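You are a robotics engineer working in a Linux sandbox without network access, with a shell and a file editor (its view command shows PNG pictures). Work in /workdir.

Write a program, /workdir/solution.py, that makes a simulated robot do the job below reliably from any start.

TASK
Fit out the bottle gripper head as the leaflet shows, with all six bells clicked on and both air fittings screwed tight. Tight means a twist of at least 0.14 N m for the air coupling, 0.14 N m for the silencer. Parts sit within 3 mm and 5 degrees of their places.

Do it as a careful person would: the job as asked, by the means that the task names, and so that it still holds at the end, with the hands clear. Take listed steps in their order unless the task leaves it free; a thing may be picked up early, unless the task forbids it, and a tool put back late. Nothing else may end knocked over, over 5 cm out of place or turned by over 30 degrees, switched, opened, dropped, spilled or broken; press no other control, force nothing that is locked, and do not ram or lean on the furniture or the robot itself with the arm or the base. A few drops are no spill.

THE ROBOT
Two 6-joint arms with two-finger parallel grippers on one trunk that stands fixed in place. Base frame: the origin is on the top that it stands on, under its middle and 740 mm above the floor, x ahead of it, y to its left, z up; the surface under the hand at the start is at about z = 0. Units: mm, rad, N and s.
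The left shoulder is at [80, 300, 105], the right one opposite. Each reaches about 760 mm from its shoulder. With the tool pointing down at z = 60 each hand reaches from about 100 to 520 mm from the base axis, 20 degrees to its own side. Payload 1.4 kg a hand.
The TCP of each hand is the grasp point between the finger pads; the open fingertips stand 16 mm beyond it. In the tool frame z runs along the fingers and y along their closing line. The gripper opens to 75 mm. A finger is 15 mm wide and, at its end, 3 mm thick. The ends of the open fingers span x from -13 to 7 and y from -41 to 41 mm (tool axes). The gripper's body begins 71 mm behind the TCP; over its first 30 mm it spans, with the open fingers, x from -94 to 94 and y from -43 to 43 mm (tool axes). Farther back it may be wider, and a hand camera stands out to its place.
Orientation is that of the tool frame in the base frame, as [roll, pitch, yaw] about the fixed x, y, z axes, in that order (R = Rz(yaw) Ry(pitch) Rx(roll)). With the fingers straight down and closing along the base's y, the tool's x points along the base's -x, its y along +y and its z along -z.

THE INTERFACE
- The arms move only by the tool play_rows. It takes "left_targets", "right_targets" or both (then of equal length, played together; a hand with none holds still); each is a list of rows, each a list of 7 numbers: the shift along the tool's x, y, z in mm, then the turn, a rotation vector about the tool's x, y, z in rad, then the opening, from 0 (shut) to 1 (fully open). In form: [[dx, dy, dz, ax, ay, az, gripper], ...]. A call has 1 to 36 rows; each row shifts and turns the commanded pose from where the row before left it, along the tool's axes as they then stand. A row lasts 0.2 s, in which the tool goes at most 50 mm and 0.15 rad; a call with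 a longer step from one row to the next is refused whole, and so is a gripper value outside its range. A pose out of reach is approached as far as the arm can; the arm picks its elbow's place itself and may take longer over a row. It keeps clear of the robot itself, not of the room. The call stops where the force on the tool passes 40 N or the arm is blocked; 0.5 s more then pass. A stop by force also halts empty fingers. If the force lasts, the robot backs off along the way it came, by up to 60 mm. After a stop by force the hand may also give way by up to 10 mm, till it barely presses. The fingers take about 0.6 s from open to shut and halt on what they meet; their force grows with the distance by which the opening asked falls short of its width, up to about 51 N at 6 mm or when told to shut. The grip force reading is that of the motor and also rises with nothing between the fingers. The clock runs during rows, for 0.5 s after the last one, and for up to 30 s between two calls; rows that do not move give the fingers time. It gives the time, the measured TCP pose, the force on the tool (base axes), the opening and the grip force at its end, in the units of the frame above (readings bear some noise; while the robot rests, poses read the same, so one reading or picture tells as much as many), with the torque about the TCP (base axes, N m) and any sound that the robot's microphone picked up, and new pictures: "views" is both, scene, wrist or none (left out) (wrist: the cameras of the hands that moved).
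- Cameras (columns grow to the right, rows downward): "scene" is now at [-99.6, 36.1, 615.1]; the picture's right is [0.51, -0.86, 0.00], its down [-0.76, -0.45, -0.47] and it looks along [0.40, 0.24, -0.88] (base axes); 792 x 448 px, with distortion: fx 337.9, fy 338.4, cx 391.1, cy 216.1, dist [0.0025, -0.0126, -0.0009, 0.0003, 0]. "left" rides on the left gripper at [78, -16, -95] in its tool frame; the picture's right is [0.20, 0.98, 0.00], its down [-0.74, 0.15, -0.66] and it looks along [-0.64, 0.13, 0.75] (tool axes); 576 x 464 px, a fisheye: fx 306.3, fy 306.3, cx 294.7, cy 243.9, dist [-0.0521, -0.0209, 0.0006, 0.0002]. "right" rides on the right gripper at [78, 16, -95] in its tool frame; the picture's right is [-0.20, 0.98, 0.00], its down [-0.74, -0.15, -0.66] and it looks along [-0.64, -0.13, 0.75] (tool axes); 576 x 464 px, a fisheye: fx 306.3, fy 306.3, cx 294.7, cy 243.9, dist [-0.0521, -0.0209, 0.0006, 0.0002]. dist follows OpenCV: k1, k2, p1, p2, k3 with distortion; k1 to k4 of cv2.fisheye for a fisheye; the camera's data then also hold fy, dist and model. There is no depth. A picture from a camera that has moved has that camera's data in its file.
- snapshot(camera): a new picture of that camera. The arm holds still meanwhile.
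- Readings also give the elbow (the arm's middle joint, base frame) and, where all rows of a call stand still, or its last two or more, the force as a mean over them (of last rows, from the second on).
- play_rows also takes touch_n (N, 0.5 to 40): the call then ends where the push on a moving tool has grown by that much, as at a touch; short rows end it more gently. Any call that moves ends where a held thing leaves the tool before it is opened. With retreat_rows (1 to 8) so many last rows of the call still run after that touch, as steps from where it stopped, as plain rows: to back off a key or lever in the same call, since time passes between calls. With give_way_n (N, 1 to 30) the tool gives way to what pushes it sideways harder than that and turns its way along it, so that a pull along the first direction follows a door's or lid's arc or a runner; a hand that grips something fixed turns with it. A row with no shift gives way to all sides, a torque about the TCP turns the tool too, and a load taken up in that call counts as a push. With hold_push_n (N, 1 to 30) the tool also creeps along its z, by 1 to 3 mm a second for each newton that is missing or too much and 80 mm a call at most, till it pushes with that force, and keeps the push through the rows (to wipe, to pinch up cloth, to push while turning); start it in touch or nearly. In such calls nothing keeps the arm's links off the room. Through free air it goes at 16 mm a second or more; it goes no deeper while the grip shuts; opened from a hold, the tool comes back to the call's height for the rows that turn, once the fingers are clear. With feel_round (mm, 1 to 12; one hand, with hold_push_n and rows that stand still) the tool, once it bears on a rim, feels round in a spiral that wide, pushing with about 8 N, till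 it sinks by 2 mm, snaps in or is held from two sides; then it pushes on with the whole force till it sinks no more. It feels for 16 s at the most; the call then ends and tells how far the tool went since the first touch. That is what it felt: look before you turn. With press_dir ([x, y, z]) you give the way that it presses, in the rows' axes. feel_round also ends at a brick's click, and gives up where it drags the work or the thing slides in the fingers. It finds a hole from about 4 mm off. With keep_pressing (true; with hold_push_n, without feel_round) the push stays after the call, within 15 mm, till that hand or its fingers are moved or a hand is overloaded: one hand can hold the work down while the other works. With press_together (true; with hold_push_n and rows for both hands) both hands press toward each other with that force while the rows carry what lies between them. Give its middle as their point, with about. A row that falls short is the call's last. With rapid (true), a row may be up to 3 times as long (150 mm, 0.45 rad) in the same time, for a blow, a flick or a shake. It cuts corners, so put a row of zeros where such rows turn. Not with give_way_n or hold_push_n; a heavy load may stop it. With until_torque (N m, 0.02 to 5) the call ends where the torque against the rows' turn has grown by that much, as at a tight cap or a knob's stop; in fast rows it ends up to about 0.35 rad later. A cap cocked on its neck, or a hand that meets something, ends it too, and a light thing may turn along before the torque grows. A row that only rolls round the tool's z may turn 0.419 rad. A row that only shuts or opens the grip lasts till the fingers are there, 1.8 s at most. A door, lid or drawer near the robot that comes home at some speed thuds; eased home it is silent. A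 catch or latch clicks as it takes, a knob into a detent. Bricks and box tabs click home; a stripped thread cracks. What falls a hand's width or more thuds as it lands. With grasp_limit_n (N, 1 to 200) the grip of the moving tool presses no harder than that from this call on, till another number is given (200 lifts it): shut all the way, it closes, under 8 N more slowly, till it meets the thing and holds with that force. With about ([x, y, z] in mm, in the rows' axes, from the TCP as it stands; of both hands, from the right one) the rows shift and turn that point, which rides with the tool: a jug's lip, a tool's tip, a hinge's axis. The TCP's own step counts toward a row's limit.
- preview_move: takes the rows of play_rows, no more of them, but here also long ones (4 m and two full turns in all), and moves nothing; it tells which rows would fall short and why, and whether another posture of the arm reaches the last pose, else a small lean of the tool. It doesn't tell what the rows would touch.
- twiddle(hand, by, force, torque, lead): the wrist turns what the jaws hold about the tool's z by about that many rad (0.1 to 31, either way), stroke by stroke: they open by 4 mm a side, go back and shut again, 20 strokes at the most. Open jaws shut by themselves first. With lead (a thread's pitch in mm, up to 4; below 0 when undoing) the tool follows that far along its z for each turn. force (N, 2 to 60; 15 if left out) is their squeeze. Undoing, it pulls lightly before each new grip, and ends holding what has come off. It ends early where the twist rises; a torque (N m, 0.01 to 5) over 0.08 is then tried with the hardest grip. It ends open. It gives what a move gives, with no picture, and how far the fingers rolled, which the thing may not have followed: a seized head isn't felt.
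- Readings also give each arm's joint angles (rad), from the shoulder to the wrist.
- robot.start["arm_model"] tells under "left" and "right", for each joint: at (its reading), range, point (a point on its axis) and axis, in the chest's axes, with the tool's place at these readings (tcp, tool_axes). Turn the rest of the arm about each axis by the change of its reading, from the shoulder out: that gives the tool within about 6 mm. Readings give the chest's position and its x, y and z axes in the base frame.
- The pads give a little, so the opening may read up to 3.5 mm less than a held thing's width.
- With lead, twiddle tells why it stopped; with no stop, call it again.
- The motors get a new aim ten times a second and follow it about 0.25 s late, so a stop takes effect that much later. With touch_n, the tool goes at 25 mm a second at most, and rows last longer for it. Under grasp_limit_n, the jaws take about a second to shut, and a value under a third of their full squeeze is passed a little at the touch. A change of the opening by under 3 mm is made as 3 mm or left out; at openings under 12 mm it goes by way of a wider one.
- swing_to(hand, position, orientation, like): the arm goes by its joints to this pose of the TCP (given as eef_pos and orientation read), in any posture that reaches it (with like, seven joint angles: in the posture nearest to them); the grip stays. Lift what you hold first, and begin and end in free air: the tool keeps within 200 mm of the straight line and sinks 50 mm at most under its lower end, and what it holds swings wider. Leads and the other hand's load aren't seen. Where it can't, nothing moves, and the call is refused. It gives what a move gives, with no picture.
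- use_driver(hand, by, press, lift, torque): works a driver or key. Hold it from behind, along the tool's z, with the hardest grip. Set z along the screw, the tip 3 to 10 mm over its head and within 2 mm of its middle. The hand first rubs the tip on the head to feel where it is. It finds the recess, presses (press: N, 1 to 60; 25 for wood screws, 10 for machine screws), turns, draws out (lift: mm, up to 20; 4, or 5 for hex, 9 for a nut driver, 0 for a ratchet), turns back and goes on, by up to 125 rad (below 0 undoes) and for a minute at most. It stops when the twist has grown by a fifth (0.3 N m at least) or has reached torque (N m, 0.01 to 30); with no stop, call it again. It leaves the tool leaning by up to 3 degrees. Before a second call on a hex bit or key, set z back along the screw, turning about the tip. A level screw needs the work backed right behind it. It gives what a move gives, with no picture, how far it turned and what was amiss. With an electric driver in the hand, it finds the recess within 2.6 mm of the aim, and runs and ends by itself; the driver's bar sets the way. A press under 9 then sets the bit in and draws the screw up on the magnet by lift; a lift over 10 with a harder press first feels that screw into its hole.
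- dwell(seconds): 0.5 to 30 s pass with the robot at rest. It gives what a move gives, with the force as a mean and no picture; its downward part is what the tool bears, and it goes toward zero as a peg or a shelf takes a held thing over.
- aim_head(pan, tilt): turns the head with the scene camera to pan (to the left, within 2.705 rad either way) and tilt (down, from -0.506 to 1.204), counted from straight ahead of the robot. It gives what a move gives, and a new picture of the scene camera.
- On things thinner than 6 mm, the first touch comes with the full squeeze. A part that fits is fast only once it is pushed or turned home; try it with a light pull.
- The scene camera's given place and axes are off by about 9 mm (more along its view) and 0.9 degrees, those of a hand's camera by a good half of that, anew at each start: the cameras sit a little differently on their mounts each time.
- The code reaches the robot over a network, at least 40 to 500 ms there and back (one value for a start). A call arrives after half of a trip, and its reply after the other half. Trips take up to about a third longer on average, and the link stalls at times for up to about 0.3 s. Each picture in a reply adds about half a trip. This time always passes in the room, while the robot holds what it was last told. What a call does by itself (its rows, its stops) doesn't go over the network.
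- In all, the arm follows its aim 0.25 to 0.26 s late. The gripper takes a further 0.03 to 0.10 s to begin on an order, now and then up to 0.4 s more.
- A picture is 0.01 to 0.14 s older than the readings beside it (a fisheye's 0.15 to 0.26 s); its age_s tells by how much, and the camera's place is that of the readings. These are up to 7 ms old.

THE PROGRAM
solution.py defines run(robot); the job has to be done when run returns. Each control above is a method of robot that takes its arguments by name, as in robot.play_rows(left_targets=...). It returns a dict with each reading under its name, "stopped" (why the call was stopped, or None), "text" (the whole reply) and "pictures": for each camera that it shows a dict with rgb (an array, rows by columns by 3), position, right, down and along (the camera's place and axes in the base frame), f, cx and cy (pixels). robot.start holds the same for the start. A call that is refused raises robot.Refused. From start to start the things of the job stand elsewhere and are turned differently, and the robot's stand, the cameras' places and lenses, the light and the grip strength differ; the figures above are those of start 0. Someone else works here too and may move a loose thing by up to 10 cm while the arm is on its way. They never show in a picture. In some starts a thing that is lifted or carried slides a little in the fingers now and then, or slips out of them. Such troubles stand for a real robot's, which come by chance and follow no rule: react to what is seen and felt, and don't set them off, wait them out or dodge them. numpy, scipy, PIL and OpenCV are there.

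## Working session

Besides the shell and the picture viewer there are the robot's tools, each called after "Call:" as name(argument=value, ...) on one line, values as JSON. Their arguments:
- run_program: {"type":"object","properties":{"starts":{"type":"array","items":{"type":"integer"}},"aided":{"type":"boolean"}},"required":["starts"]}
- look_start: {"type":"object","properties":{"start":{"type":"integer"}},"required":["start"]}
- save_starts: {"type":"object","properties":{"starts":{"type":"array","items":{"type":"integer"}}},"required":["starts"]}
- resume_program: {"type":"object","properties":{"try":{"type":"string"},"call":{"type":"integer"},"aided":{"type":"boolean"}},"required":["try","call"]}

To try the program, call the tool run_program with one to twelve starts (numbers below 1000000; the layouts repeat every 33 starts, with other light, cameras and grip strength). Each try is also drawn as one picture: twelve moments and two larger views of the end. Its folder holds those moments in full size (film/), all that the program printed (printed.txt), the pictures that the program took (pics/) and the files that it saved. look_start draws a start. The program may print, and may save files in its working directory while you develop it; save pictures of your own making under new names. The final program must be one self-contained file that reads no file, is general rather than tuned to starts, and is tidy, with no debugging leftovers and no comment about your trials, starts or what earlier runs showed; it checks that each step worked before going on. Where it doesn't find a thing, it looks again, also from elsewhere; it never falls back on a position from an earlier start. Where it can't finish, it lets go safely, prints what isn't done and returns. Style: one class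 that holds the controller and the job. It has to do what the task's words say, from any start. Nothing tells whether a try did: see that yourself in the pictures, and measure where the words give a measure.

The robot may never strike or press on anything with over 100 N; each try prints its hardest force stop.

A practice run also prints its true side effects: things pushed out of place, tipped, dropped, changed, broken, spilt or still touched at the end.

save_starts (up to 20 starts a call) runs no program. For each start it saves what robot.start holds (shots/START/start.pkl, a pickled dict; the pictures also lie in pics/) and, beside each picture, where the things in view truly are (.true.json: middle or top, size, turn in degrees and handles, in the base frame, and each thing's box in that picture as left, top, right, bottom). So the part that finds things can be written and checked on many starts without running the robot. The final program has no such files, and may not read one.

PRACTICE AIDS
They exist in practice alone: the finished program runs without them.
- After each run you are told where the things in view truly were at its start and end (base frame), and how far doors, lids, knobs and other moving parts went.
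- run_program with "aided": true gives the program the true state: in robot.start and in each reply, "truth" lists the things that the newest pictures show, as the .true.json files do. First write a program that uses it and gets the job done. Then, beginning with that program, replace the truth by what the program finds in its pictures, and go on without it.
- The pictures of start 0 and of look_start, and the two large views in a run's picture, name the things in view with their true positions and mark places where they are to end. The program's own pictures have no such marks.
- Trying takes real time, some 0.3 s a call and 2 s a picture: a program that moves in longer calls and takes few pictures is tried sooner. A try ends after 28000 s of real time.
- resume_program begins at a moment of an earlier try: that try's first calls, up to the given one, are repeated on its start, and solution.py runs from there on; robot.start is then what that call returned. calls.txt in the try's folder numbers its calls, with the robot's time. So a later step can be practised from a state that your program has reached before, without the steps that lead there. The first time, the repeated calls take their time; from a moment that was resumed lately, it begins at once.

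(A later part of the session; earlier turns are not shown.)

```bash
cd /workdir; cat src/c_vision.py
```

```text
# ---------------------------------------------------------------- pictures


def develop(picture):
    """A picture with its lens, white-balanced and split into the channels that edges are sought in."""
    rgb = picture["rgb"].astype(np.float32)
    view = Record(focal=np.array([picture["f"], picture.get("fy", picture["f"])]), fields={},
                  centre=np.array([picture["cx"], picture["cy"]]), dist=np.array(picture["dist"], float),
                  fisheye=picture["model"] == "fisheye", pose=pose(picture["position"]))
    u, _, vt = np.linalg.svd(np.column_stack([picture["right"], picture["down"], picture["along"]]))
    view.pose[:3, :3] = u @ vt
    rows, columns = np.indices(rgb.shape[:2])
    view.lit = np.zeros(rgb.shape[:2], bool)
    view.lit[3:-3, 3:-3] = True
    if view.fisheye:
        view.lit &= np.hypot(columns - view.centre[0], rows - view.centre[1]) < 0.98 * view.focal[0]
    sample = rgb[view.lit][::7]
    sample = sample[(sample.min(1) > 50) & (sample.max(1) < 245)]
    view.rgb = rgb / np.median(sample / sample.mean(1, keepdims=True), 0) * (150 / np.median(sample))
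    r, g, b = cv2.split(cv2.GaussianBlur(view.rgb, (0, 0), 0.6))
    grey = (r + g + b) / 3
    view.channels = [grey, b - (r + g) / 2, r - (g + b) / 2, (r + g) / 2 - b, g - (r + b) / 2, -grey]
    view.free = view.lit.copy()
    return view


def project(view, P):
    """Pixels of points in the camera's frame."""
    k = view.dist
    if view.fisheye:
        r = np.hypot(P[..., 0], P[..., 1]) + 1e-9
        t = np.minimum(np.arctan2(r, P[..., 2]), 1.35)
        scale = t * (1 + t ** 2 * (k[0] + t ** 2 * (k[1] + t ** 2 * (k[2] + t ** 2 * k[3])))) / r
        return P[..., :2] * scale[..., None] * view.focal + view.centre
    z = np.maximum(P[..., 2], 1e-3)
    x, y = np.clip(P[..., 0] / z, -1.7, 1.7), np.clip(P[..., 1] / z, -1.2, 1.2)
    r2 = x * x + y * y
    d = 1 + r2 * (k[0] + r2 * (k[1] + r2 * k[4]))
    return np.stack([x * d + 2 * k[2] * x * y + k[3] * (r2 + 2 * x * x),
                     y * d + k[2] * (r2 + 2 * y * y) + 2 * k[3] * x * y], -1) * view.focal + view.centre


def pixels(view, points):
    """Pixels of points in the base frame."""
    return project(view, carry(inverse(view.pose), points))


def ground(view, uv, z):
    """The points at height z that pixels show; NaN for those above the horizon."""
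    K = np.array([[view.focal[0], 0, view.centre[0]], [0, view.focal[1], view.centre[1]], [0, 0, 1]])
    undistort = cv2.fisheye.undistortPoints if view.fisheye else cv2.undistortPoints
    flat = undistort(np.array(uv, float).reshape(-1, 1, 2), K, view.dist).reshape(-1, 2)
    rays = np.column_stack([flat, np.ones(len(flat))]) @ view.pose[:3, :3].T
    eye = view.pose[:3, 3]
    return eye + rays * ((z - eye[2]) / np.where(rays[:, 2] < -0.05, rays[:, 2], np.nan))[:, None]


def lookup(mask, uv):
    """A mask's values at pixels; False outside the picture."""
    i = np.rint(np.nan_to_num(uv, nan=-1)).astype(int)
    inside = (i >= 0).all(-1) & (i < mask.shape[::-1]).all(-1)
    return inside & mask[i[..., 1] * inside, i[..., 0] * inside]


def cover(mask, uv, border=0):
    """Clears the convex hull of some pixels in a mask."""
    hull = cv2.convexHull(np.rint(uv).astype(np.int32))
    cv2.fillConvexPoly(mask.view(np.uint8), hull, 0)
    if border:
        cv2.polylines(mask.view(np.uint8), [hull], True, 0, 2 * border)


def colour_masks(view):
    hue, saturation, value = cv2.split(cv2.cvtColor(cv2.GaussianBlur(view.rgb, (0, 0), 0.7) / 255, cv2.COLOR_RGB2HSV))
    vivid = view.free & (value * saturation > 0.07)
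    return {"pin": vivid & (hue > 205) & (hue < 240) & (saturation > 0.5),
            "sleeve": vivid & ((hue < 17) | (hue > 350)) & (saturation > 0.55),
            "bell": vivid & (hue > 35) & (hue < 60) & (saturation > 0.6),
            "coupling": vivid & (hue > 110) & (hue < 170) & (saturation > 0.4),
            "silencer": vivid & (hue > 18) & (hue < 35) & (saturation > 0.4)}


def blobs(mask, least):
    """Centre and area of a mask's patches."""
    count, _, stats, centres = cv2.connectedComponentsWithStats(mask.astype(np.uint8))
    return [(centres[i], stats[i, 4]) for i in range(1, count) if stats[i, 4] >= least]


# ---------------------------------------------------------------- fitting outlines


def crossed(points, eye, tubes, beyond=False):
    """Which tubes (x, y, r, bore, z0, z1) lie on each point's line of sight, in front or also beyond."""
    (px, py, pz), (dx, dy, dz) = points.T[..., None], (eye - points).T[..., None]
    dz = np.where(abs(dz) < 1e-6, 1e-6, dz)
    ta, tb = (tubes[:, 4] + 0.15 - pz) / dz, (tubes[:, 5] - 0.15 - pz) / dz
    t0, t1 = np.maximum(np.minimum(ta, tb), -3 if beyond else 0), np.minimum(np.maximum(ta, tb), 1)
    ox, oy = px - tubes[:, 0], py - tubes[:, 1]
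    nearest = np.clip(-(ox * dx + oy * dy) / (dx * dx + dy * dy + 1e-9), t0, np.maximum(t0, t1))
    least, first, last = (np.hypot(ox + t * dx, oy + t * dy) for t in (nearest, t0, t1))
    return (t1 > t0) & (least < tubes[:, 2] - 0.15) & (beyond | (np.maximum(first, last) > tubes[:, 3] + 0.15))


def line_edges(a, b, outward, colour, step):
    """Edge points along a line, as rows of: point, tangent, outward direction, colour."""
    a, b = np.array(a, float), np.array(b, float)
    count = int(np.linalg.norm(b - a) / step) + 1
    t = (np.arange(count)[:, None] + 0.5) / count
    return np.column_stack([a + t * (b - a), np.tile([*unit(b - a), *outward, colour], (count, 1))])


def outline(bodies, eye, step=3.0, lines=(), screens=()):
    """The edge points of upright (solid, place) pairs that show from eye; screens only hide things."""
    rows = [line_edges(a, b, (0, 0, 1), BRIGHTNESS, 2 * step) for a, b in lines]
    for body, place in bodies:
        for colour, rings in ((body.colour, body.rings), (BRIGHTNESS, body.inner)):
            for r, z in rings:
                a = np.linspace(0, 2 * np.pi, max(10, int(2 * np.pi * r / step)), endpoint=False)
                out = np.column_stack([np.cos(a), np.sin(a), 0 * a])
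                rows.append(np.column_stack([place + r * out + [0, 0, z], np.cross([0, 0, 1], out), out, 0 * a + colour]))
        e = eye - place
        for r0, z0, r1, z1 in body.walls:
            cosine = (r0 + (r1 - r0) / (z1 - z0) * (e[2] - z0)) / (np.hypot(e[0], e[1]) + 1e-9)
            for sign in (1, -1) if abs(cosine) < 0.9 else ():
                a = np.arctan2(e[1], e[0]) + sign * np.arccos(cosine)
                out = np.array([np.cos(a), np.sin(a), 0])
                rows.append(line_edges(place + r0 * out + [0, 0, z0], place + r1 * out + [0, 0, z1], out, body.colour, step))
    tubes = np.array([(p[0], p[1], r, bore, z0 + p[2], z1 + p[2], body.colour)
                      for body, p in [*bodies, *screens] for r, bore, z0, z1 in body.tubes])
    edges = np.vstack(rows)
    edges = edges[~crossed(edges[:, :3], eye, tubes).any(1)]
    same = (tubes[:, 6] == edges[:, 9:]) & (edges[:, 9:] != BRIGHTNESS)
    return edges[~(crossed(edges[:, :3], eye, tubes, True) & same).any(1)]


def part_model(kind, squash=1.0, screens=()):
    """A part's edge points as a function of the eye's place; a soft one may be squashed along its y."""
    scale, bodies = np.array([1, squash, 1]), [(body, np.zeros(3)) for body in SHAPE[kind]]
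    return lambda eye: outline(bodies, eye / scale, 2.0, screens=screens) * [*scale, *scale, 1, 1, 1, 1]


def finger_model(width):
    """The outline of the fingertips, in the tool's frame."""
    rows = []
    for s in (1, -1):
        back, heel, tip, corner, knee, root = (FINGERTIP + [0, width / 2, 0]) * [1, s, 1]
        rows += [line_edges(a, b, outward, DARK, step) for a, b, outward, step in (
            (back, heel, (0, -s, 0.3), 1.6), (heel, tip, (0, -s, 0.3), 1.3), (tip, corner, (0, 0, 1), 0.45),
            (corner, knee, (0, s, 0), 1.4), (knee, root, (0, s, 0), 3.0))]
    return lambda eye: np.vstack(rows)


def imaged(view, model, T):
    """A model's edge points at pose T in the camera: pixels, normals, colours, pixels per twist."""
    edges = model(inverse(T)[:3, 3])
    P = carry(T, edges[:, :3])
    uv = project(view, P)
    shown = lookup(view.free, uv) & (P[:, 2] > 10)
    edges, P, uv = edges[shown], P[shown], uv[shown]
    D = np.stack([project(view, P + 0.01 * axis) - uv for axis in T[:3, :3].T], -1) / 0.01
    tangent = np.einsum("nij,nj->ni", D, edges[:, 3:6])
    normal = unit(tangent[:, ::-1] * [1, -1])
    normal[np.einsum("ni,nij,nj->n", normal, D, edges[:, 6:9]) < 0] *= -1
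    return uv, normal, edges[:, 9].astype(int), np.concatenate([D, np.cross(edges[:, None, :3], D)], -1)


def nearest_edges(view, uv, normal, colour, reach):
    """Distance along each normal to the likeliest edge within reach, and that edge's strength."""
    steps = np.arange(-reach - 1, reach + 1.01, 0.5)
    grid = (uv[:, None] + normal[:, None] * steps[:, None]).astype(np.float32)
    profile = np.zeros(grid.shape[:2], np.float32)
    for c in np.unique(colour):
        profile[colour == c] = cv2.remap(view.channels[c], grid[colour == c], None, cv2.INTER_CUBIC,
                                         borderMode=cv2.BORDER_REPLICATE)
    fall = profile[:, :-2] - profile[:, 2:]
    fall[colour == BRIGHTNESS] = abs(fall[colour == BRIGHTNESS])
    a, b, c, steps = fall[:, :-2], fall[:, 1:-1], fall[:, 2:], steps[2:-2]
    merit = ((b >= a) & (b > c) & (b > 2.5)) * np.sqrt(abs(b)) * np.exp(-0.7 * (steps / reach) ** 2)
    best = np.arange(len(uv)), merit.argmax(1)
    a, b, c = a[best], b[best], c[best]
    found = merit[best] > 0
    return (steps[best[1]] + 0.25 * (a - c) / np.minimum(a - 2 * b + c, -1e-6)) * found, b * found


def refine(view, model, guess, covariance, start=None, reaches=(4, 2.5, 1.5, 1.5)):
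    """Pulls a model's pose in the camera onto the edges nearby, held back by the guess's covariance."""
    T, stiffness = guess if start is None else start, inverse(covariance)
    for reach in reaches:
        uv, normal, colour, J = imaged(view, model, T)
        if len(uv) < 12:
            return None
        gap, strength = nearest_edges(view, uv, normal, colour, reach)
        J = np.einsum("ni,nij->nj", normal, J)
        back, x = twist(inverse(T) @ guess), np.zeros(6)
        for share in (1, 0.6, 0.4, 0.3):
            weight = np.minimum(strength / 12, 1) / (1 + ((gap - J @ x) / max(0.5, reach * share)) ** 2) ** 2
            information = J.T @ (J * weight[:, None])
            x = np.linalg.solve(information + stiffness, J.T @ (weight * gap) + stiffness @ back)
        T = T @ untwist(x)
    hits = (strength > 4) & (abs(gap - J @ x) < 0.8)
    off = twist(inverse(guess) @ T)
    return Record(pose=T, information=information, pull=stiffness @ off, surprise=np.sqrt(off @ stiffness @ off),
                  score=hits.mean(), count=len(uv), uv=uv, hits=hits)


def edge_field(view, colour, blur):
    """Blurred edge directions of a channel as complex numbers; doubled in angle for brightness."""
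    if (colour, blur) not in view.fields:
        gx, gy = (cv2.Sobel(view.channels[colour], -1, *order) / -8 for order in ((1, 0), (0, 1)))
        size = np.hypot(gx, gy) + 1e-6
        field = ((gx + 1j * gy) / size) ** (2 if colour == BRIGHTNESS else 1) * size ** 2 / (size ** 2 + 25) * view.lit
        view.fields[colour, blur] = (cv2.GaussianBlur(field.real, (0, 0), blur)
                                     + 1j * cv2.GaussianBlur(field.imag, (0, 0), blur)) * np.hypot(1, blur / 1.5)
    return view.fields[colour, blur]


def agreement(view, uv, normal, colour, blur):
    """How well sets of edge points (sets, points, 2) lie on edges that run their way."""
    rows, columns = view.lit.shape
    index = np.clip(uv[..., 1] + 0.5, 0, rows - 1).astype(int) * columns + np.clip(uv[..., 0] + 0.5, 0, columns - 1).astype(int)
    total = np.zeros(len(uv))
    for c in np.unique(colour):
        own = colour == c
        turn = (normal[own] @ [1, -1j]) ** (2 if c == BRIGHTNESS else 1)
        total += (edge_field(view, c, blur).ravel()[index[:, own]] @ turn.astype(np.complex64)).real
    return total / len(colour)


def locate(view, model, guess, covariance):
    """Finds a model's pose in the camera anywhere within the guess's covariance."""
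    uv, normal, colour, J = imaged(view, model, guess)
    if len(uv) < 12:
        return None
    random = np.random.default_rng(0)
    few = random.permutation(len(uv))[:260]
    uv, normal, colour = uv[few], normal[few], colour[few]
    root = np.linalg.cholesky(covariance)
    _, sizes, axes = np.linalg.svd((J[few] @ root).reshape(-1, 6) / np.sqrt(len(few)), full_matrices=False)
    basis = root @ axes.T
    shifts = (J[few] @ basis).reshape(-1, 6).T.astype(np.float32)
    tries = random.normal(size=(int(np.clip(np.prod(1 + sizes / 1.2) * 30, 200, 16000)), 6)) * np.where(sizes > 1.5, 1.3, 0.3)
    for blur, keep in ((3.5, 40), (2.5, 30), (1.5, 20), (1.0, 12)):
        merit = np.concatenate([agreement(view, uv + (batch @ shifts).reshape(len(batch), -1, 2), normal, colour, blur)
                                for batch in np.array_split(tries, len(tries) // 2000 + 1)])
        merit -= 0.003 * (tries ** 2).sum(1)
        leaders = []
        for x in tries[np.argsort(-merit)[:600]]:
            if len(leaders) < keep and (not leaders or np.linalg.norm((leaders - x) * sizes, axis=1).min() > blur):
                leaders.append(x)
        jitter = random.normal(size=(60, 1, 6)) * np.minimum(0.45 * blur / (sizes + 1e-6), 0.6)
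        tries = np.vstack([leaders, (leaders + jitter).reshape(-1, 6)])
    fits = [refine(view, model, guess, covariance, guess @ untwist(basis @ x)) for x in leaders[:3 if sizes[0] > 4 else 1]]
    return max(filter(None, fits), key=lambda fit: fit.score - 0.002 * fit.surprise ** 2, default=None)


def plate_model(stages=(0,) * 6, fitted=(), step=3.5):
    """The plate's edges when each socket holds so many of pin, sleeve and bell."""
    bodies, screens = [], []
    for place, stage in zip(SOCKETS, stages):
        parts = [(SHAPE[kind][0], place + [0, 0, PART[kind].seat]) for kind in LAYERS[:stage]]
        bodies += [(SOCKET, place)] + [(AIR_HOLE, place + [0, -11, 0])] * (stage == 0) + parts[2:]
        screens += parts[:2]
    for kind, place in PORTS.items():
        bodies += [(PORT[kind], place)] + [(STUD, place)] * (kind not in fitted)
        screens += [(body, place + [0, 0, PORT_TOP]) for body in SHAPE[kind] if kind in fitted]
    corners = [(a * PLATE_HALF[0], b * PLATE_HALF[1], PLATE_TOP) for a, b in ((1, 1), (1, -1), (-1, -1), (-1, 1))]
    return lambda eye: outline(bodies, eye, step, list(zip(corners, corners[1:] + corners[:1])), screens)


def find_plate(view):
    """The plate in a scene picture: tries every turn about each green patch."""
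    model, to_camera, trials = plate_model(), inverse(view.pose), []
    nudges = np.array([(u, v) for u in range(-4, 5, 2) for v in range(-4, 5, 2)])[:, None]
    for centre, _ in blobs(colour_masks(view)["coupling"], 25):
        port = ground(view, centre, PORT_TOP)[0] * [1, 1, 0]
        if not np.linalg.norm(port) < 800:
            continue
        for yaw in np.radians(np.arange(-90, 91, 2.0)):
            T = to_camera @ hinge(2, yaw, port) @ pose(-PORTS["coupling"])
            uv, normal, colour, _ = imaged(view, model, T)
            if len(uv) > 300:
                trials.append((agreement(view, uv + nudges, normal, colour, 1.5).max(), T))
    trials.sort(key=lambda trial: -trial[0])
    fits = [locate(view, model, T, spread([7, 7, 7], [0.7, 0.7, 1.5])) for _, T in trials[:3]]
    return max(filter(None, fits), key=lambda fit: fit.score, default=None)


def leaflet_corners():
    return carry(hinge(1, LEAFLET_LEAN), [(0, y * LEAFLET_HALF, z * LEAFLET_LENGTH) for y, z in ((1, 1), (-1, 1), (-1, 0), (1, 0))])


def find_leaflet(view, plate):
    corners = leaflet_corners()
    edges = np.vstack([line_edges(corners[k], corners[k - 1], (0, 0, 1), BRIGHTNESS, 5) for k in range(4)])
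    return locate(view, lambda eye: edges, inverse(view.pose) @ plate @ pose(LEAFLET_PLACE), spread([25, 45, 1.5], [0.3, 1, 5]))


# ---------------------------------------------------------------- loose parts


def hoops(kind, inset=0.0):
    """For each tube of a part, the points round its two ends."""
    a = np.arange(12) * np.pi / 6
    return [np.vstack([np.column_stack([(r - inset) * np.cos(a), (r - inset) * np.sin(a), 0 * a + z]) for z in (z0, z1)])
            for body in SHAPE[kind] for r, _, z0, z1 in body.tubes]


def cover_part(mask, view, kind, T, border=2):
    for points in hoops(kind):
        cover(mask, pixels(view, carry(T, points)), border)


def cover_gripper(view, tool, width):
    """Takes the fingers and their housing out of a hand camera's picture."""
    for s in (1, -1):
        slices = [[(x, s * (width / 2 + y), z) for x, y in ((back, 0), (FINGER_FRONT, 0), (FINGER_FRONT, thickness))]
                  for z, back, thickness in FINGER]
        for lower, upper in zip(slices, slices[1:]):
            cover(view.free, pixels(view, carry(tool, lower + upper)), 2)
    housing = [(x, y, z) for x in (-94, 12) for y in (-48, 48) for z in (-58, -100)]
    cover(view.free, pixels(view, carry(tool, housing)), 2)


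def cover_balls(view, balls):
    a = np.arange(12)[:, None] * np.pi / 6
    for centre, r in zip(carry(inverse(view.pose), balls[:, :3]), balls[:, 3]):
        if centre[2] > r:
            across = np.linalg.svd(centre[None])[2][1:]
            cover(view.free, project(view, centre + r * (np.cos(a) * across[0] + np.sin(a) * across[1])))


def tilt(T):
    return np.arccos(np.clip(T[..., 2, 2], -1, 1))


def on_table(T, slack):
    """Covariance of a part's pose when it rests on the table, so many mm from where it is thought to be."""
    return seen_from(inverse(T) @ pose(T[:3, 3]), spread([slack, slack, 1.5], [0.5, 0.5, 10]))


def blocked(room, points, eye):
    """Which points the plate or a post hides from the eye."""
    tubes = np.insert(room.posts, [3, 3], 0, 1)
    start, end = carry(inverse(room.plate), points), carry(inverse(room.plate), eye)
    corners = np.array([(-PLATE_HALF[0], -PLATE_HALF[1], 0), (*PLATE_HALF, PLATE_TOP)])[:, None]
    t = (corners - start) / (end - start + 1e-9)
    return crossed(points, eye, tubes).any(1) | (np.maximum(t.min(0).max(1), 0) < np.minimum(t.max(0).min(1), 1))


def fit_part(view, kind, T, covariance, room=None, share=0.4, **looks):
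    """A part's fit with its pose in the base frame, or None where less than this share of its outline shows."""
    whole = part_model(kind, **looks)

    def model(eye):
        edges = whole(eye)
        return edges[~blocked(room, carry(T, edges[:, :3]), view.pose[:3, 3])] if room else edges

    fit = locate(view, model, inverse(view.pose) @ T, covariance)
    if fit is None or fit.count < share * len(whole(inverse(fit.pose)[:3, 3])):
        return None
    fit.pose = view.pose @ fit.pose
    return fit


def identify(view, kind, centre, slack, room):
    """The best fit of a part to a coloured patch: standing, or else lying."""
    facts, model, to_camera = PART[kind], part_model(kind), inverse(view.pose)

    def over_patch(T):
        mark = carry(T, (0, 0, facts.mark[0]))
        return pose(ground(view, centre, mark[2])[0] - mark) @ T

    upright = fit_part(view, kind, over_patch(np.eye(4)), on_table(np.eye(4), slack), room)
    if upright and upright.score > 0.8 and kind in LAYERS:
        return upright
    nudges = np.array([(u, v) for u in range(-6, 7, 2) for v in range(-6, 7, 2)])[:, None]
    guesses = [hinge(2, yaw) @ hinge(1, facts.lying[0], (0, 0, facts.lying[1])) for yaw in np.arange(16) * np.pi / 8]
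    trials = []
    for T in map(over_patch, guesses):
        uv, normal, colour, _ = imaged(view, model, to_camera @ T)
        if len(uv) > 20:
            trials.append((agreement(view, uv + nudges, normal, colour, 2.5).max(), T))
    trials.sort(key=lambda trial: -trial[0])
    lying = list(filter(None, (fit_part(view, kind, T, on_table(T, slack), room) for _, T in trials[:3])))
    for fit in lying:
        fit.score -= 0.12 * (kind in LAYERS)
    return max(filter(None, [upright, *lying]), key=lambda fit: fit.score, default=None)


def middle(thing):
    return carry(thing.pose, (0, 0, PART[thing.kind].height / 2))
```

```bash
cd /workdir; cat src/d_room.py
```

```text
# ---------------------------------------------------------------- room to move


def gripper_balls(hand, width):
    """Balls (x, y, z, r) in the tool's frame that fill the fingers, their housing and the camera."""
    balls = []
    for z, count in ((14, 3), (8, 3), (1, 4), (-8, 4), (-18, 4), (-30, 4), (-42, 4), (-55, 4)):
        back, thickness = (np.interp(-z, -FINGER[:, 0], FINGER[:, k]) for k in (1, 2))
        r = thickness / 2
        balls += [(x, s * (width / 2 + r), z, r) for x in np.linspace(back + r, FINGER_FRONT - r, count) for s in (1, -1)]
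    balls += [(x, y, -84, 17) for x in np.linspace(-77, -4, 4) for y in (-29, 0, 29)]
    balls += [(x, -SIDE[hand] * y, z, r) for x, y, z, r in ((85, 16, -103, 18), (55, 11, -111, 12), (25, 6, -117, 12))]
    return np.array(balls + [(-44, 0, -130, 38), (-44, 0, -166, 40)], float)


def part_balls(kind):
    points = np.vstack([ring[::2] for ring in hoops(kind, 2.0)])
    return np.column_stack([points, np.full(len(points), 3.5)])


def moved(T, balls):
    centres = carry(T, balls[:, :3])
    return np.concatenate([centres, np.broadcast_to(balls[:, 3:], centres.shape[:-1] + (1,))], -1)


def arm_balls(hand, q, shares=(0.5, 0.75, 1.0)):
    """Balls (..., n, 4) round the wrist's motor and at these shares of the forearm; negative ones on the upper arm."""
    base, elbow, pitch, wrist = links(hand, q)[:4]
    centres = [elbow[..., 3] + abs(t) * ((pitch if t > 0 else base) - elbow)[..., 3] for t in shares]
    balls = np.stack(centres + [wrist @ [-55, 0, 0, 1]], -2)
    balls[..., 3] = 45
    return balls


def part_posts(kind, T):
    """Posts (x, y, r, top) that hold a part."""
    if standing(T):
        tubes = [(0, 0, z1, r) for body in SHAPE[kind] for r, _, _, z1 in body.tubes]
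        return moved(T, np.array(tubes, float))[:, [0, 1, 3, 2]]
    radius, height = PART[kind].radius, PART[kind].height
    posts = moved(T, np.array([(0, 0, z, radius + 2) for z in (0.15 * height, 0.5 * height, 0.85 * height)]))[:, [0, 1, 3, 2]]
    return posts + [0, 0, 0, radius]


def outside(*gaps):
    """Distance from a shape, given how far a point is beyond each of its faces; negative inside."""
    return np.sqrt(sum(np.maximum(gap, 0) ** 2 for gap in gaps)) + np.minimum(np.max(np.broadcast_arrays(*gaps), 0), 0)


def clearance(room, balls):
    """The least distance between each set of balls (sets, n, 4) and the things in the room. The table
    counts only for the large balls, since fingertips and parts are meant to come down to it."""
    balls = balls.astype(np.float32)
    p, r = balls[..., :3], balls[..., 3]
    x, y, z = np.moveaxis(carry(inverse(room.plate), p), -1, 0)
    least = np.minimum(outside(abs(x) - PLATE_HALF[0], abs(y) - PLATE_HALF[1], z - PLATE_TOP), np.where(r > 5, z, 99))
    least = np.minimum(least, BENCH[1, 0] - x)
    x, y, z = np.moveaxis(carry(inverse(room.leaflet), p), -1, 0)
    sine, cosine = np.sin(LEAFLET_LEAN), np.cos(LEAFLET_LEAN)
    least = np.minimum(least, np.max([z * sine - x * cosine, abs(y) - LEAFLET_HALF, z - LEAFLET_LENGTH * cosine,
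                                      x - LEAFLET_LENGTH * sine - 30], 0) - 6)
    low, high = p.min((0, 1)) - 70, p.max((0, 1)) + 70
    for x, y, radius, top in room.posts.astype(np.float32):
        if low[0] - radius < x < high[0] + radius and low[1] - radius < y < high[1] + radius and top > low[2]:
            least = np.minimum(least, outside(np.hypot(p[..., 0] - x, p[..., 1] - y) - radius, p[..., 2] - top))
    for ball in room.balls.astype(np.float32):
        if ((low - ball[3] < ball[:3]) & (ball[:3] < high + ball[3])).all():
            least = np.minimum(least, np.linalg.norm(p - ball[:3], axis=-1) - ball[3] - 8)
    return (least - r).min(-1)


def bench_spots(plate, step, margin):
    """A grid of points on the bench."""
    xs, ys = (np.arange(low + margin, high - margin, step) for low, high in BENCH.T)
    return carry(plate, [(x, y, 0) for x in xs for y in ys])


def inland(plate, points):
    """How far points are from the bench's edges."""
    at = carry(inverse(plate), points)[..., :2]
    return np.minimum(at - BENCH[0], BENCH[1] - at).min(-1)


def over_plate(plate, point):
    return (abs(carry(inverse(plate), point)[:2]) < PLATE_HALF).all()


def out_from_under(plate, point, radius):
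    """The shift that takes a circle round this point clear of the plate's edge."""
    at = carry(inverse(plate), point)[:2]
    beyond = at - np.clip(at, -np.array(PLATE_HALF), PLATE_HALF)
    return plate[:3, :2] @ unit(beyond) * max(radius - np.linalg.norm(beyond), 0)


def leaning(yaw, lean):
    """Tool pose(s) with the pads' point at the origin, pointing down but for a lean toward yaw."""
    return hinge(2, yaw) @ hinge(1, np.pi - np.asarray(lean)) @ pose((0, 0, -PAD))


def between(A, B, step, turn=0.145):
    """Poses along the straight way from A to B, without A."""
    spin = twist(inverse(A) @ B)[3:]
    count = int(max(np.linalg.norm(B[:3, 3] - A[:3, 3]) / step, np.linalg.norm(spin) / turn)) + 1
    share = np.arange(1, count + 1)[:, None] / count
    poses = A @ pose(turn=share * spin)
    poses[:, :3, 3] += share * (B[:3, 3] - A[:3, 3])
    return list(poses)


def joint_line(hand, a, b, step):
    """Joint angles along the straight way from a to b, a row apart, without a."""
    tools = links(hand, np.linspace(a, b, 21))[-1]
    steps = twist(inverse(tools[:-1]) @ tools[1:])
    count = int(20 * max(np.linalg.norm(steps[:, :3], axis=1).max() / step, np.linalg.norm(steps[:, 3:], axis=1).max() / 0.135)) + 1
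    return np.linspace(a, b, count + 1)[1:]


def standing(T):
    return tilt(T) < 0.3


def grasp_for(kind, T):
    return PART[kind].upright if standing(T) else PART[kind].across


def wide_open(how):
    return min(how.width + 18, FULL_OPENING)


def odd_grasps(kind, T):
    """Grips that suit a tool at a steep lean: a sleeve from outside, a lying fitting also from end to end."""
    facts = PART[kind]
    if kind in PORTS and not standing(T):
        return [facts.across, grasp(facts.height / 2, facts.height)]
    return [grasp(28, facts.across.width, shut=facts.across.shut) if kind == "sleeve" and standing(T) else grasp_for(kind, T)]


def grip_point(how, T):
    return carry(T, (0, 0, how.height))


def standing_grips(hand, kind, yaws, leans):
    """Tool pose(s) for a part that stands at the origin."""
    how = PART[kind].upright
    return above(leaning(yaws, leans), how.height) @ pose((0, SIDE[hand] * how.aside, 0))


def lying_grips(kind, T, leans):
    """Tool poses (..., leans, 2) across the axis of lying part(s), from its top's side and from its foot's."""
    heading = np.arctan2(T[..., 1, 2], T[..., 0, 2])[..., None, None] + [np.pi, 0]
    tools = leaning(heading, np.asarray(leans)[:, None])
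    tools[..., :3, 3] += (T @ [0, 0, PART[kind].across.height, 1])[..., None, None, :3]
    return tools


def set_downs(kind, in_hand, spots, yaws, attitude):
    """Tool poses (spots, yaws), turned like attitude but for their yaw, at which a held part just touches the table."""
    tools = hinge(2, yaws) @ attitude + np.zeros((len(spots), 1, 1, 1))
    part_pose = tools @ in_hand
    tools[..., :2, 3] += spots[:, None, :2] - (part_pose @ [0, 0, PART[kind].across.height, 1])[..., :2]
    tools[..., 2, 3] -= carry(attitude @ in_hand, np.vstack(hoops(kind)))[:, 2].min()
    return tools




def errand(cost, hand, thing, how, grip, goal, place=None, opening=None):
    """A plan to carry a thing from one tool pose to another: to a place on the plate, or to the table."""
    return Record(cost=cost, hand=hand, thing=thing, how=how, grip=grip, goal=goal, place=place, opening=opening or wide_open(how))
```

```bash
cd /workdir; cat src/e_job.py
```

```text
# ---------------------------------------------------------------- the job


class Job:
    """The controller of both arms, what it knows of the table, and the leaflet's steps.

    A step that goes amiss raises RuntimeError; the part is then let go, looked for and tried again."""

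    def __init__(self, robot):
        self.robot, self.reply = robot, robot.start
        self.errors = {hand: ARM_MEAN.copy() for hand in SIDE}
        self.doubt = {hand: np.diag(ARM_SPREAD ** 2) for hand in SIDE}
        self.sightings = {hand: [] for hand in SIDE}
        self.opening = {hand: FULL_OPENING for hand in SIDE}
        self.head_error = np.eye(4)
        self.plate = self.leaflet = self.spots = self.unseen = self.held = self.working = None
        self.things, self.stages, self.fitted, self.snapped = [], [0] * 6, [], False
        self.random = np.random.default_rng(0)

    # ------------------------------------------------------------ moving

    def reading(self, hand):
        return pose(self.reply[hand + "_eef_pos"], Rotation.from_euler("xyz", self.reply[hand + "_orientation"]).as_rotvec())

    def angles(self, hand):
        read = np.delete(self.reply[hand + "_joint angles"], 2)
        exact = joints(hand, self.reading(hand))
        return exact if abs(exact - read).max() < 0.03 else read

    def tool(self, hand):
        """Where the tool truly is."""
        return true_tool(hand, self.angles(hand), self.errors[hand])

    def aim(self, hand, T):
        """The joint readings at which the tool truly has the pose(s) T."""
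        true = joints(hand, inverse(footing(hand, self.errors[hand])) @ T)
        return true - sagging(hand, true - self.errors[hand][:6], self.errors[hand])

    def play(self, hand, poses=(), rest=0, **options):
        """Plays rows through poses as the arm reads them, then rests; tells why it stopped, if it did."""
        path = [self.reading(hand), *poses]
        steps = [twist(inverse(A) @ B) for A, B in zip(path, path[1:])] + [np.zeros(6)] * rest
        rows = [[*step.tolist(), self.opening[hand] / FULL_OPENING] for step in steps]
        for first in range(0, len(rows), 36):
            self.reply = self.robot.play_rows(**{hand + "_targets": rows[first:first + 36]}, **options)
            self.snapped |= "snap" in str(self.reply.get("heard"))
            if self.reply["stopped"]:
                break
        return self.reply["stopped"]

    def glide(self, hand, targets, step=25.0, **options):
        """Goes through true poses in straight lines; tells why it stopped, if it did."""
        q = self.aim(hand, np.array(targets))
        if leeway(q).min() < 0:
            raise RuntimeError("a pose is out of reach")
        poses = [self.reading(hand)]
        for T in links(hand, q)[-1]:
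            poses += between(poses[-1], T, step)
        return self.play(hand, poses[1:], **options)

    def move(self, hand, targets, step=25.0):
        """Glides through free air."""
        if self.glide(hand, targets, step):
            raise RuntimeError("a move was stopped: " + self.reply["stopped"])

    def settle(self, hand, T, tolerance=0.6):
        """Makes up for what the soft joints fall short of a pose."""
        for _ in range(3):
            miss = twist(inverse(self.tool(hand)) @ T)
            if max(np.linalg.norm(miss[:3]), 50 * np.linalg.norm(miss[3:])) > tolerance:
                self.move(hand, [T])

    def grip(self, hand, opening, squeeze=200):
        """Opens or shuts the fingers and tells how wide they stand."""
        self.opening[hand] = min(opening, FULL_OPENING)
        self.play(hand, rest=1, grasp_limit_n=squeeze)
        return self.reply[hand + "_width"]

    def rise(self, hand):
        """Lifts the tool to its cruising height."""
        T = self.tool(hand)
        if T[2, 3] < CRUISING - 10:
            self.move(hand, self.ascents(hand, T[None], 0, 0.04)[0, 3:], 35)

    def swing(self, hand, goal):
        """Goes to joint angles at cruising height: straight, or tucked in where something is in the way."""
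        self.rise(hand)
        start = self.angles(hand)
        first, last = (np.r_[q[0], TUCKED[1:5], q[5]] for q in (start, goal))
        routes = [[goal], [(start + goal + first + last) / 4, goal], [(first + last) / 2, goal], [first, last, goal]]
        best, room = None, self.room(hand) if self.plate is not None else None
        for route in routes if room else routes[-1:]:
            q = np.vstack([joint_line(hand, a, b, 27 if self.held else 44) for a, b in zip([start] + route, route)])
            gap = np.inf
            if room:
                balls = self.balls(hand, true_tool(hand, q, self.errors[hand]), q)
                gap = min(clearance(room, balls).min(), (balls[..., 2] - balls[..., 3]).min() - 55)
            if best is None or gap > best[0] + 2:
                best = gap, q
            if gap > 18:
                break
        if self.play(hand, links(hand, best[1])[-1]):
            raise RuntimeError("a swing was stopped: " + self.reply["stopped"])

    def park(self):
        if self.working:
            self.swing(self.working, PARKED)
            self.working = None

    def take_over(self, hand):
        """Lets this hand work, calibrated, with the other one out of the way."""
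        if self.working != hand:
            self.park()
            self.working = hand
        if len(self.sightings[hand]) < 8:
            self.calibrate(hand)

    def approach(self, hand, T, straight, level):
        """Goes over a pose and comes down to one of the levels of its ascent."""
        path = self.ascents(hand, T[None], straight)[0]
        self.swing(hand, self.aim(hand, path[-1]))
        self.move(hand, path[level:-1][::-1], 30)

    # ------------------------------------------------------------ room to move

    def room(self, hand, *without, socket=None):
        """What this hand has to keep clear of, leaving out some loose things and one socket or port."""
        on_plate = [*FEET]
        for place, stage in zip(SOCKETS, self.stages):
            if place is not socket:
                on_plate += [(*place[:2], 23, RIM_TOP)] + [(*place[:2], r, top) for r, top in ((7, 70), (19, 73), (27, 96))[:stage]]
        on_plate += [(*place[:2], 16, 88 if kind in self.fitted else STUD_TOP) for kind, place in PORTS.items() if place is not socket]
        posts = np.array(on_plate, float)
        posts[:, :2] = posts[:, :2] @ self.plate[:2, :2].T + self.plate[:2, 3]
        loose = [part_posts(thing.kind, thing.pose) for thing in self.things if not any(thing is w for w in without)]
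        shift = np.r_[self.errors[hand][6:8], 0, 0]
        feet = np.vstack([MAST_FOOT] + [ARM_FOOT + [*shoulder(side)[:2], 0, 0] for side in SIDE])
        other = arm_balls("left" if hand == "right" else "right", PARKED, (-1, -0.7, -0.35, 0, 0.35))
        return Record(plate=self.plate, leaflet=self.leaflet, posts=np.vstack([posts, feet + shift, *loose]),
                      balls=np.vstack([MAST, other]) + shift)

    def balls(self, hand, T, q, opening=None):
        """The hand, what it holds and its forearm, at tool poses and joint angles."""
        own = gripper_balls(hand, max(self.opening[hand], self.reply[hand + "_width"]) if opening is None else opening)
        if self.held:
            own = np.vstack([own, moved(self.held.pose, part_balls(self.held.kind))])
        return np.concatenate([moved(T, own), arm_balls(hand, q)], -2)

    def ascents(self, hand, T, straight, margin=LEEWAY):
        """Six levels from each tool pose up to cruising height: three straight up, the others drawn
        in or out, or leant outward, as far as the arm demands."""
        z = T[:, 2, 3]
        look, top = np.maximum(LOOKING - z, straight), np.maximum(CRUISING - z, straight)
        path = np.repeat(T[:, None], 6, 1)
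        path[:, :, 2, 3] += np.column_stack([0 * z, 0 * z + straight / 2, 0 * z + straight, look, (look + top) / 2, top])
        inward = unit((shoulder(hand) - T[:, :3, 3]) * [1, 1, 0])
        which, level = np.nonzero(np.broadcast_to(np.arange(6) > 2, path.shape[:2]))
        margin += 0.04
        for _ in range(16):
            q = self.aim(hand, path[which, level])
            far, bent = slack(q) < margin, q[:, 3] > JOINT_HIGH[3] - margin
            near = (q[:, 1] < JOINT_LOW[1] + margin) | (q[:, 2] > JOINT_HIGH[2] - margin)
            turn = pose(turn=0.06 * bent[:, None] * np.cross((0, 0, 1), inward[which]))
            path[which, level, :3, :3] = turn[:, :3, :3] @ path[which, level, :3, :3]
            path[which, level, :3, 3] += 10 * (1 * (far & ~bent) - near)[:, None] * inward[which]
            which, level = which[far | bent | near], level[far | bent | near]
            if not len(which):
                break
        return path

    def rate(self, hand, T, opening, room, straight, caution=1.0):
        """The cost of coming down to each tool pose; infinite where there is no reach or no room."""
        cost = np.full(len(T), np.inf)
        near = np.flatnonzero(leeway(self.aim(hand, T)) > caution * LEEWAY)
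        if len(near):
            path = self.ascents(hand, T[near], straight)
            q = self.aim(hand, path.reshape(-1, 4, 4)).reshape(-1, 6, 6)
            reached = leeway(q).min(1) > caution * LEEWAY
            near, path, q = near[reached], path[reached], q[reached]
        if len(near):
            gap = clearance(room, self.balls(hand, path.reshape(-1, 4, 4), q.reshape(-1, 6), opening)).reshape(-1, 6).min(1)
            lean = np.arccos(-T[near, 2, 2].clip(-1, 1)) * np.sign(T[near, 2, 0] * -1)
            cramped = np.where(gap > 4 * caution - 1, np.maximum(27 / (abs(gap) + 2) - 1.5, 0), np.inf)
            cost[near] = (cramped ** 2 + ((lean - 0.12) / 0.35) ** 2
                          + (np.maximum(0.3 - leeway(q[:, :3]).min(1), 0) / 0.15) ** 2
                          + (q[:, 0, 5] / 1.8) ** 2 + ((q[:, 0, 4] - np.pi / 2) / 0.6) ** 2)
        return cost

    # ------------------------------------------------------------ seeing

    def plate_edges(self):
        return plate_model(self.stages, self.fitted)

    def look(self, hand):
        """A picture of this hand's camera, with the fingers taken out."""
        self.play(hand, rest=1, views="wrist")
        view, width = develop(self.reply["pictures"][hand]), self.reply[hand + "_width"]
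        view.hand, view.angles = hand, self.angles(hand)
        if not self.held and sum(s.angles is None for s in self.sightings[hand]) < 6:
            fit = locate(view, finger_model(width), inverse(camera_mount(hand, self.errors[hand])), spread(4.5, 0.4))
            if fit and fit.score > 0.8:
                self.learn(hand, None, fit)
        view.pose = self.tool(hand) @ camera_mount(hand, self.errors[hand])
        cover_gripper(view, self.tool(hand), width)
        return view

    def see_plate(self, view):
        """Finds the plate in a hand camera's picture, learns from it, and gives its pose as seen from there."""
        hand, free = view.hand, view.free.copy()
        if self.held:
            cover_part(view.free, view, self.held.kind, self.tool(hand) @ self.held.pose, 5)

        def expected(errors):
            return inverse(true_tool(hand, view.angles, errors) @ camera_mount(hand, errors)) @ self.plate

        guess, lever = expected(self.errors[hand]), inverse(self.plate) @ self.tool(hand)
        J = np.column_stack([twist(inverse(guess) @ expected(self.errors[hand] + 1e-4 * d)) / 1e-4 for d in np.eye(22)])
        covariance = 2 * J @ self.doubt[hand] @ J.T + seen_from(lever, spread(1.2, 0.35))
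        fit = locate(view, self.plate_edges(), guess, covariance)
        view.free = free
        if not fit or fit.count < 120 or fit.score < 0.5 or fit.surprise > 6:
            return None
        self.learn(hand, view.angles, fit, seen_from(lever, spread(0.35, 0.1)))
        view.pose = self.tool(hand) @ camera_mount(hand, self.errors[hand])
        return view.pose @ fit.pose

    def learn(self, hand, angles, fit, noise=spread(0.5, 0.3)):
        """Adds a sighting of the plate at these joint angles, or of the fingers, and fits the arm's errors anew."""
        covariance = inverse(fit.information + inverse(spread(30, 10)))
        self.sightings[hand].append(Record(angles=angles, undo=inverse(fit.pose @ untwist(covariance @ fit.pull)),
                                           whiten=inverse(np.linalg.cholesky(covariance + noise))))
        sightings = self.sightings[hand]
        of_plate = np.array([s.angles is not None for s in sightings])
        q = np.array([PARKED if s.angles is None else s.angles for s in sightings])
        undo, whiten = np.array([s.undo for s in sightings]), np.array([s.whiten for s in sightings])

        def misses(x):
            errors = ARM_MEAN + x * ARM_SPREAD
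            in_tool = np.where(of_plate[:, None, None], inverse(true_tool(hand, q, errors)) @ self.plate, np.eye(4))
            return np.einsum("nij,nj->ni", whiten, twist(undo @ inverse(camera_mount(hand, errors)) @ in_tool))

        x = (self.errors[hand] - ARM_MEAN) / ARM_SPREAD
        for robust in (0, 1, 1):
            r = misses(x)
            J = np.stack([(misses(x + 1e-3 * d) - r) / 1e-3 for d in np.eye(22)], -1)
            weight = 1 / (1 + robust * (r ** 2).sum(1) / 15)
            normal = np.einsum("n,nij,nik->jk", weight, J, J) + np.eye(22)
            x = x - np.linalg.solve(normal, np.einsum("n,nij,ni->j", weight, J, r) + x)
        self.errors[hand], self.doubt[hand] = ARM_MEAN + x * ARM_SPREAD, inverse(normal) * np.outer(ARM_SPREAD, ARM_SPREAD)

    def outlooks(self, hand, spot, farthest, lowest):
        """Random postures in which the camera has a free view of a spot, and its distances."""
        bearing = -SIDE[hand] * np.arctan2(*(spot - shoulder(hand))[1::-1])
        q = self.random.uniform((bearing - 1.2, -0.9, 0.5, 0.3, 0.9, -1.9), (bearing + 1.2, 1.2, 2.7, 1.38, 2.25, 1.9), (90000, 6))
        T = true_tool(hand, q, self.errors[hand])
        cameras, room = T @ camera_mount(hand, self.errors[hand]), self.room(hand)
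        x, y, z = np.einsum("nij,ni->jn", cameras[:, :3, :3], spot - cameras[:, :3, 3])
        usable = np.flatnonzero((abs(x) < 0.35 * z) & (abs(y + 0.38 * z) < 0.25 * z) & (z < farthest) & (leeway(q) > 0.15)
                                & (T[:, 2, 3] > lowest) & (T[:, 2, 2] < -0.72))
        if len(usable):
            usable = usable[clearance(room, self.balls(hand, T[usable], q[usable])) > 35]
        usable = [k for k in usable if not blocked(room, spot[None], cameras[k, :3, 3])[0]]
        return q[usable], z[usable]

    def calibrate(self, hand):
        """Looks at the plate from postures as unlike each other as may be."""
        found = [self.outlooks(hand, spot, 420, CRUISING - 5) for spot in carry(self.plate, [(0, y, 100) for y in (-80, 0, 80)])]
        q, distance = map(np.concatenate, zip(*found))
        novelty, seen = 1 / (1 + abs(q[:, 5]) + abs(q[:, 4] - np.pi / 2)), 0
        for turn in range(12 if len(q) else 0):
            best = np.argmax(novelty / (distance + 50) ** 1.3)
            self.swing(hand, q[best])
            view = self.look(hand)
            if self.see_plate(view) is not None:
                seen += 1
                self.survey(view)
            if seen == 6:
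                return
            apart = np.linalg.norm((q - q[best]) * [1.5, 1, 1, 1, 1.5, 0.7], axis=1)
            novelty = np.minimum(novelty, apart) if turn else apart
        raise RuntimeError(f"the {hand} hand's camera does not find the plate")

    def overlook(self, pan, pitch=1.1):
        """A picture of the scene camera, with the arms taken out, set right by the plate where that shows."""
        self.reply = self.robot.aim_head(pan=float(pan), tilt=pitch)
        view = develop(self.reply["pictures"]["scene"])
        given, view.hand = view.pose, None
        view.pose = given @ self.head_error
        for hand in SIDE:
            cover_balls(view, arm_balls(hand, self.angles(hand), np.linspace(-1.4, 1.1, 21)))
            cover_balls(view, moved(self.tool(hand), gripper_balls(hand, FULL_OPENING)))
        cover_balls(view, MAST[:14])
        if self.plate is None:
            fit = find_plate(view)
            if fit and fit.score > 0.55:
                T = given @ fit.pose
                self.plate = hinge(2, np.arctan2(T[1, 0], T[0, 0]), T[:3, 3] * [1, 1, 0])
        else:
            fit = locate(view, self.plate_edges(), inverse(view.pose) @ self.plate, spread(4, 0.4))
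        if fit and fit.score > 0.55 and fit.count > 300:
            view.pose = self.plate @ inverse(fit.pose)
            self.head_error = inverse(given) @ view.pose
        return view

    def find_workplace(self):
        """Parks both arms and finds the plate, the leaflet and the parts."""
        for self.working in SIDE:
            self.swing(self.working, PARKED)
        self.working = None
        for pan in self.reply["head pan, tilt"][0], 0.0, 0.6, -0.6, 1.2, -1.2:
            view = self.overlook(pan, 0.95)
            fit = self.plate is not None and find_leaflet(view, self.plate)
            if fit and fit.score > 0.5:
                self.leaflet = view.pose @ fit.pose
                spots = bench_spots(self.plate, 35, 30) + [0, 0, 20]
                self.spots = spots[clearance(self.room("left"), np.insert(spots, 3, 0, 1)[:, None]) > 12]
                self.unseen = np.ones(len(self.spots))
                self.survey(view)
                return
        raise RuntimeError("the plate and its leaflet are not to be seen")

    def survey(self, view):
        """Brings the list of loose things up to date with what a picture shows."""
        free, eye = view.free.copy(), view.pose[:3, 3]
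        board = carry(self.leaflet, leaflet_corners())
        board = np.vstack([np.linspace(board[k], board[k - 1], 12) for k in range(4)])
        ahead = carry(inverse(view.pose), board)[:, 2] > 0
        if ahead.sum() > 2:
            cv2.fillPoly(view.free.view(np.uint8), [np.rint(pixels(view, board[ahead])).astype(np.int32)], 0)
        for kind, T in self.mounted() + ([(self.held.kind, self.tool(view.hand) @ self.held.pose)] if self.held else []):
            if carry(inverse(view.pose), T[:3, 3])[2] > 0:
                cover_part(view.free, view, kind, T, 4)
        masks, reach = colour_masks(view), 400 if view.hand else 1200
        coloured = np.any(list(masks.values()), 0)
        left_over = {kind: mask.copy() for kind, mask in masks.items()}
        uv = pixels(view, self.spots)
        shown = np.all([lookup(view.free, uv + nudge) for nudge in ((8, 8), (8, -8), (-8, 8), (-8, -8))], 0)
        shown &= (np.linalg.norm(self.spots - eye, axis=1) < reach) & ~blocked(self.room("left"), self.spots, eye)
        self.unseen[shown] *= 0.25
        for place in PORTS.values():
            for mask in left_over.values():
                cover(mask, pixels(view, carry(self.plate, place + hoops("sleeve")[0] * [1, 1, 6] + [0, 0, 26])), 2)

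        def note(thing, fit):
            distance = np.linalg.norm(fit.pose[:3, 3] - eye)
            if distance < 1.5 * thing.distance or np.linalg.norm(fit.pose[:3, 3] - thing.pose[:3, 3]) > 12:
                thing.pose, thing.distance = fit.pose, distance
            self.unseen[np.linalg.norm(self.spots - middle(thing), axis=1) < PART[thing.kind].radius + 15] = 0
            for mask in left_over.values():
                cover_part(mask, view, thing.kind, fit.pose)

        doubted = []
        for thing in sorted(self.things, key=lambda thing: np.linalg.norm(thing.pose[:3, 3] - eye)):
            mark = carry(thing.pose, (0, 0, PART[thing.kind].mark[0]))
            uv = pixels(view, mark + self.random.uniform(-0.5, 0.5, (60, 3)) * PART[thing.kind].mark[1])
            shown = lookup(view.free, uv)
            if np.linalg.norm(mark - eye) > reach or shown.mean() < 0.5:
                continue
            room = self.room("left", thing)
            fit = fit_part(view, thing.kind, thing.pose, on_table(thing.pose, 6), room)
            if fit and fit.score > 0.6:
                note(thing, fit)
            elif shown.all() and not blocked(room, mark[None], eye)[0]:
                doubted.append((thing, mark, not lookup(coloured, uv).any()))
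        for kind in ("bell", "coupling", "sleeve", "pin", "silencer"):
            height, radius = PART[kind].mark
            for _ in range(2):
                count = len(self.things)
                for centre, area in blobs(left_over[kind], 15):
                    mark = ground(view, centre, height)[0]
                    distance = np.linalg.norm(mark - eye)
                    share = area / (np.pi * (view.focal[0] * radius / distance) ** 2)
                    if distance < reach and 0.12 < share < 8 and inland(self.plate, mark) > 0 and not over_plate(self.plate, mark):
                        twin = min(self.things, key=lambda thing: np.linalg.norm(middle(thing) - mark), default=None)
                        room = self.room("left", twin if twin and twin.kind == kind else None)
                        fit = share > 0.3 and identify(view, kind, centre, 5 + 0.4 * radius * max(share - 1, 0), room)
                        if fit and fit.score > 0.62:
                            new = Record(kind=kind, pose=fit.pose, distance=np.inf, tries=0)
                            self.forget(*(thing for thing in self.things
                                          if thing.kind == kind and np.linalg.norm(middle(thing) - middle(new)) < 28))
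                            self.things.append(new)
                            note(new, fit)
                        elif self.missing(kind) > 0 and not (twin and np.linalg.norm(middle(twin) - mark) < 25):
                            self.suspect(mark, 40, 2.0)
                if len(self.things) == count:
                    break
        for thing, mark, gone in doubted:
            if gone or self.missing(thing.kind) < 0:
                self.forget(thing)
                self.suspect(mark, 130)
        view.free = free

    def forget(self, *gone):
        self.things = [thing for thing in self.things if not any(thing is other for other in gone)]

    def suspect(self, point, radius, urge=1.0):
        """Marks the bench round a point as worth a look."""
        near = np.linalg.norm((self.spots - point)[:, :2], axis=1) < radius
        self.unseen[near] = np.maximum(self.unseen[near], urge)

    def mounted(self):
        """Kind and pose of all that sits on the plate."""
        places = [(kind, place) for place, stage in zip(SOCKETS, self.stages) for kind in LAYERS[:stage]]
        places += [(kind, PORTS[kind]) for kind in self.fitted]
        return [(kind, self.plate @ pose(place + [0, 0, PART[kind].seat])) for kind, place in places]

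    def missing(self, kind):
        """How many parts of this kind are neither on the plate nor known to be loose."""
        needed = sum(stage <= LAYERS.index(kind) for stage in self.stages) if kind in LAYERS else kind not in self.fitted
        return needed - sum(thing.kind == kind for thing in self.things)

    def inspect(self, spot):
        """Surveys a spot on the bench with the camera of the nearer hand that gets there."""
        hands = sorted(SIDE, key=lambda hand: np.linalg.norm(spot - shoulder(hand)) - 150 * (hand == self.working))
        for hand, lowest in product(hands, (CRUISING - 5, 90)):
            q, distance = self.outlooks(hand, spot, 370, lowest)
            if len(q):
                self.take_over(hand)
                self.swing(hand, q[np.argmin(distance / 100 + abs(q[:, 5]) / 2 + abs(q[:, 4] - np.pi / 2))])
                self.survey(self.look(hand))
                return

    def search(self):
        """Looks for parts that are not accounted for, where the bench has been seen least: from above,
        then with the hands' cameras."""
        apart = np.linalg.norm(self.spots[:, None] - self.spots, axis=2)
        pans, inspected = [], np.zeros(len(self.spots), bool)
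        for _ in range(30):
            self.unseen[inspected] = 0
            if self.unseen.max() < 0.3 or all(self.missing(kind) <= 0 for kind in PART):
                return
            k = np.argmax(self.unseen * (np.exp(-(apart / 70) ** 2) @ self.unseen + 10 * self.unseen))
            pan = np.clip(np.arctan2(self.spots[k, 1], self.spots[k, 0] + 160), -1.3, 1.3)
            say('search', self.spots[k].round(), self.unseen[k], {k: self.missing(k) for k in PART if self.missing(k)})  #dev
            if all(abs(pan - other) > 0.7 for other in pans):
                pans.append(pan)
                self.survey(self.overlook(pan))
            else:
                self.inspect(self.spots[k])
                inspected |= apart[k] < 55
```

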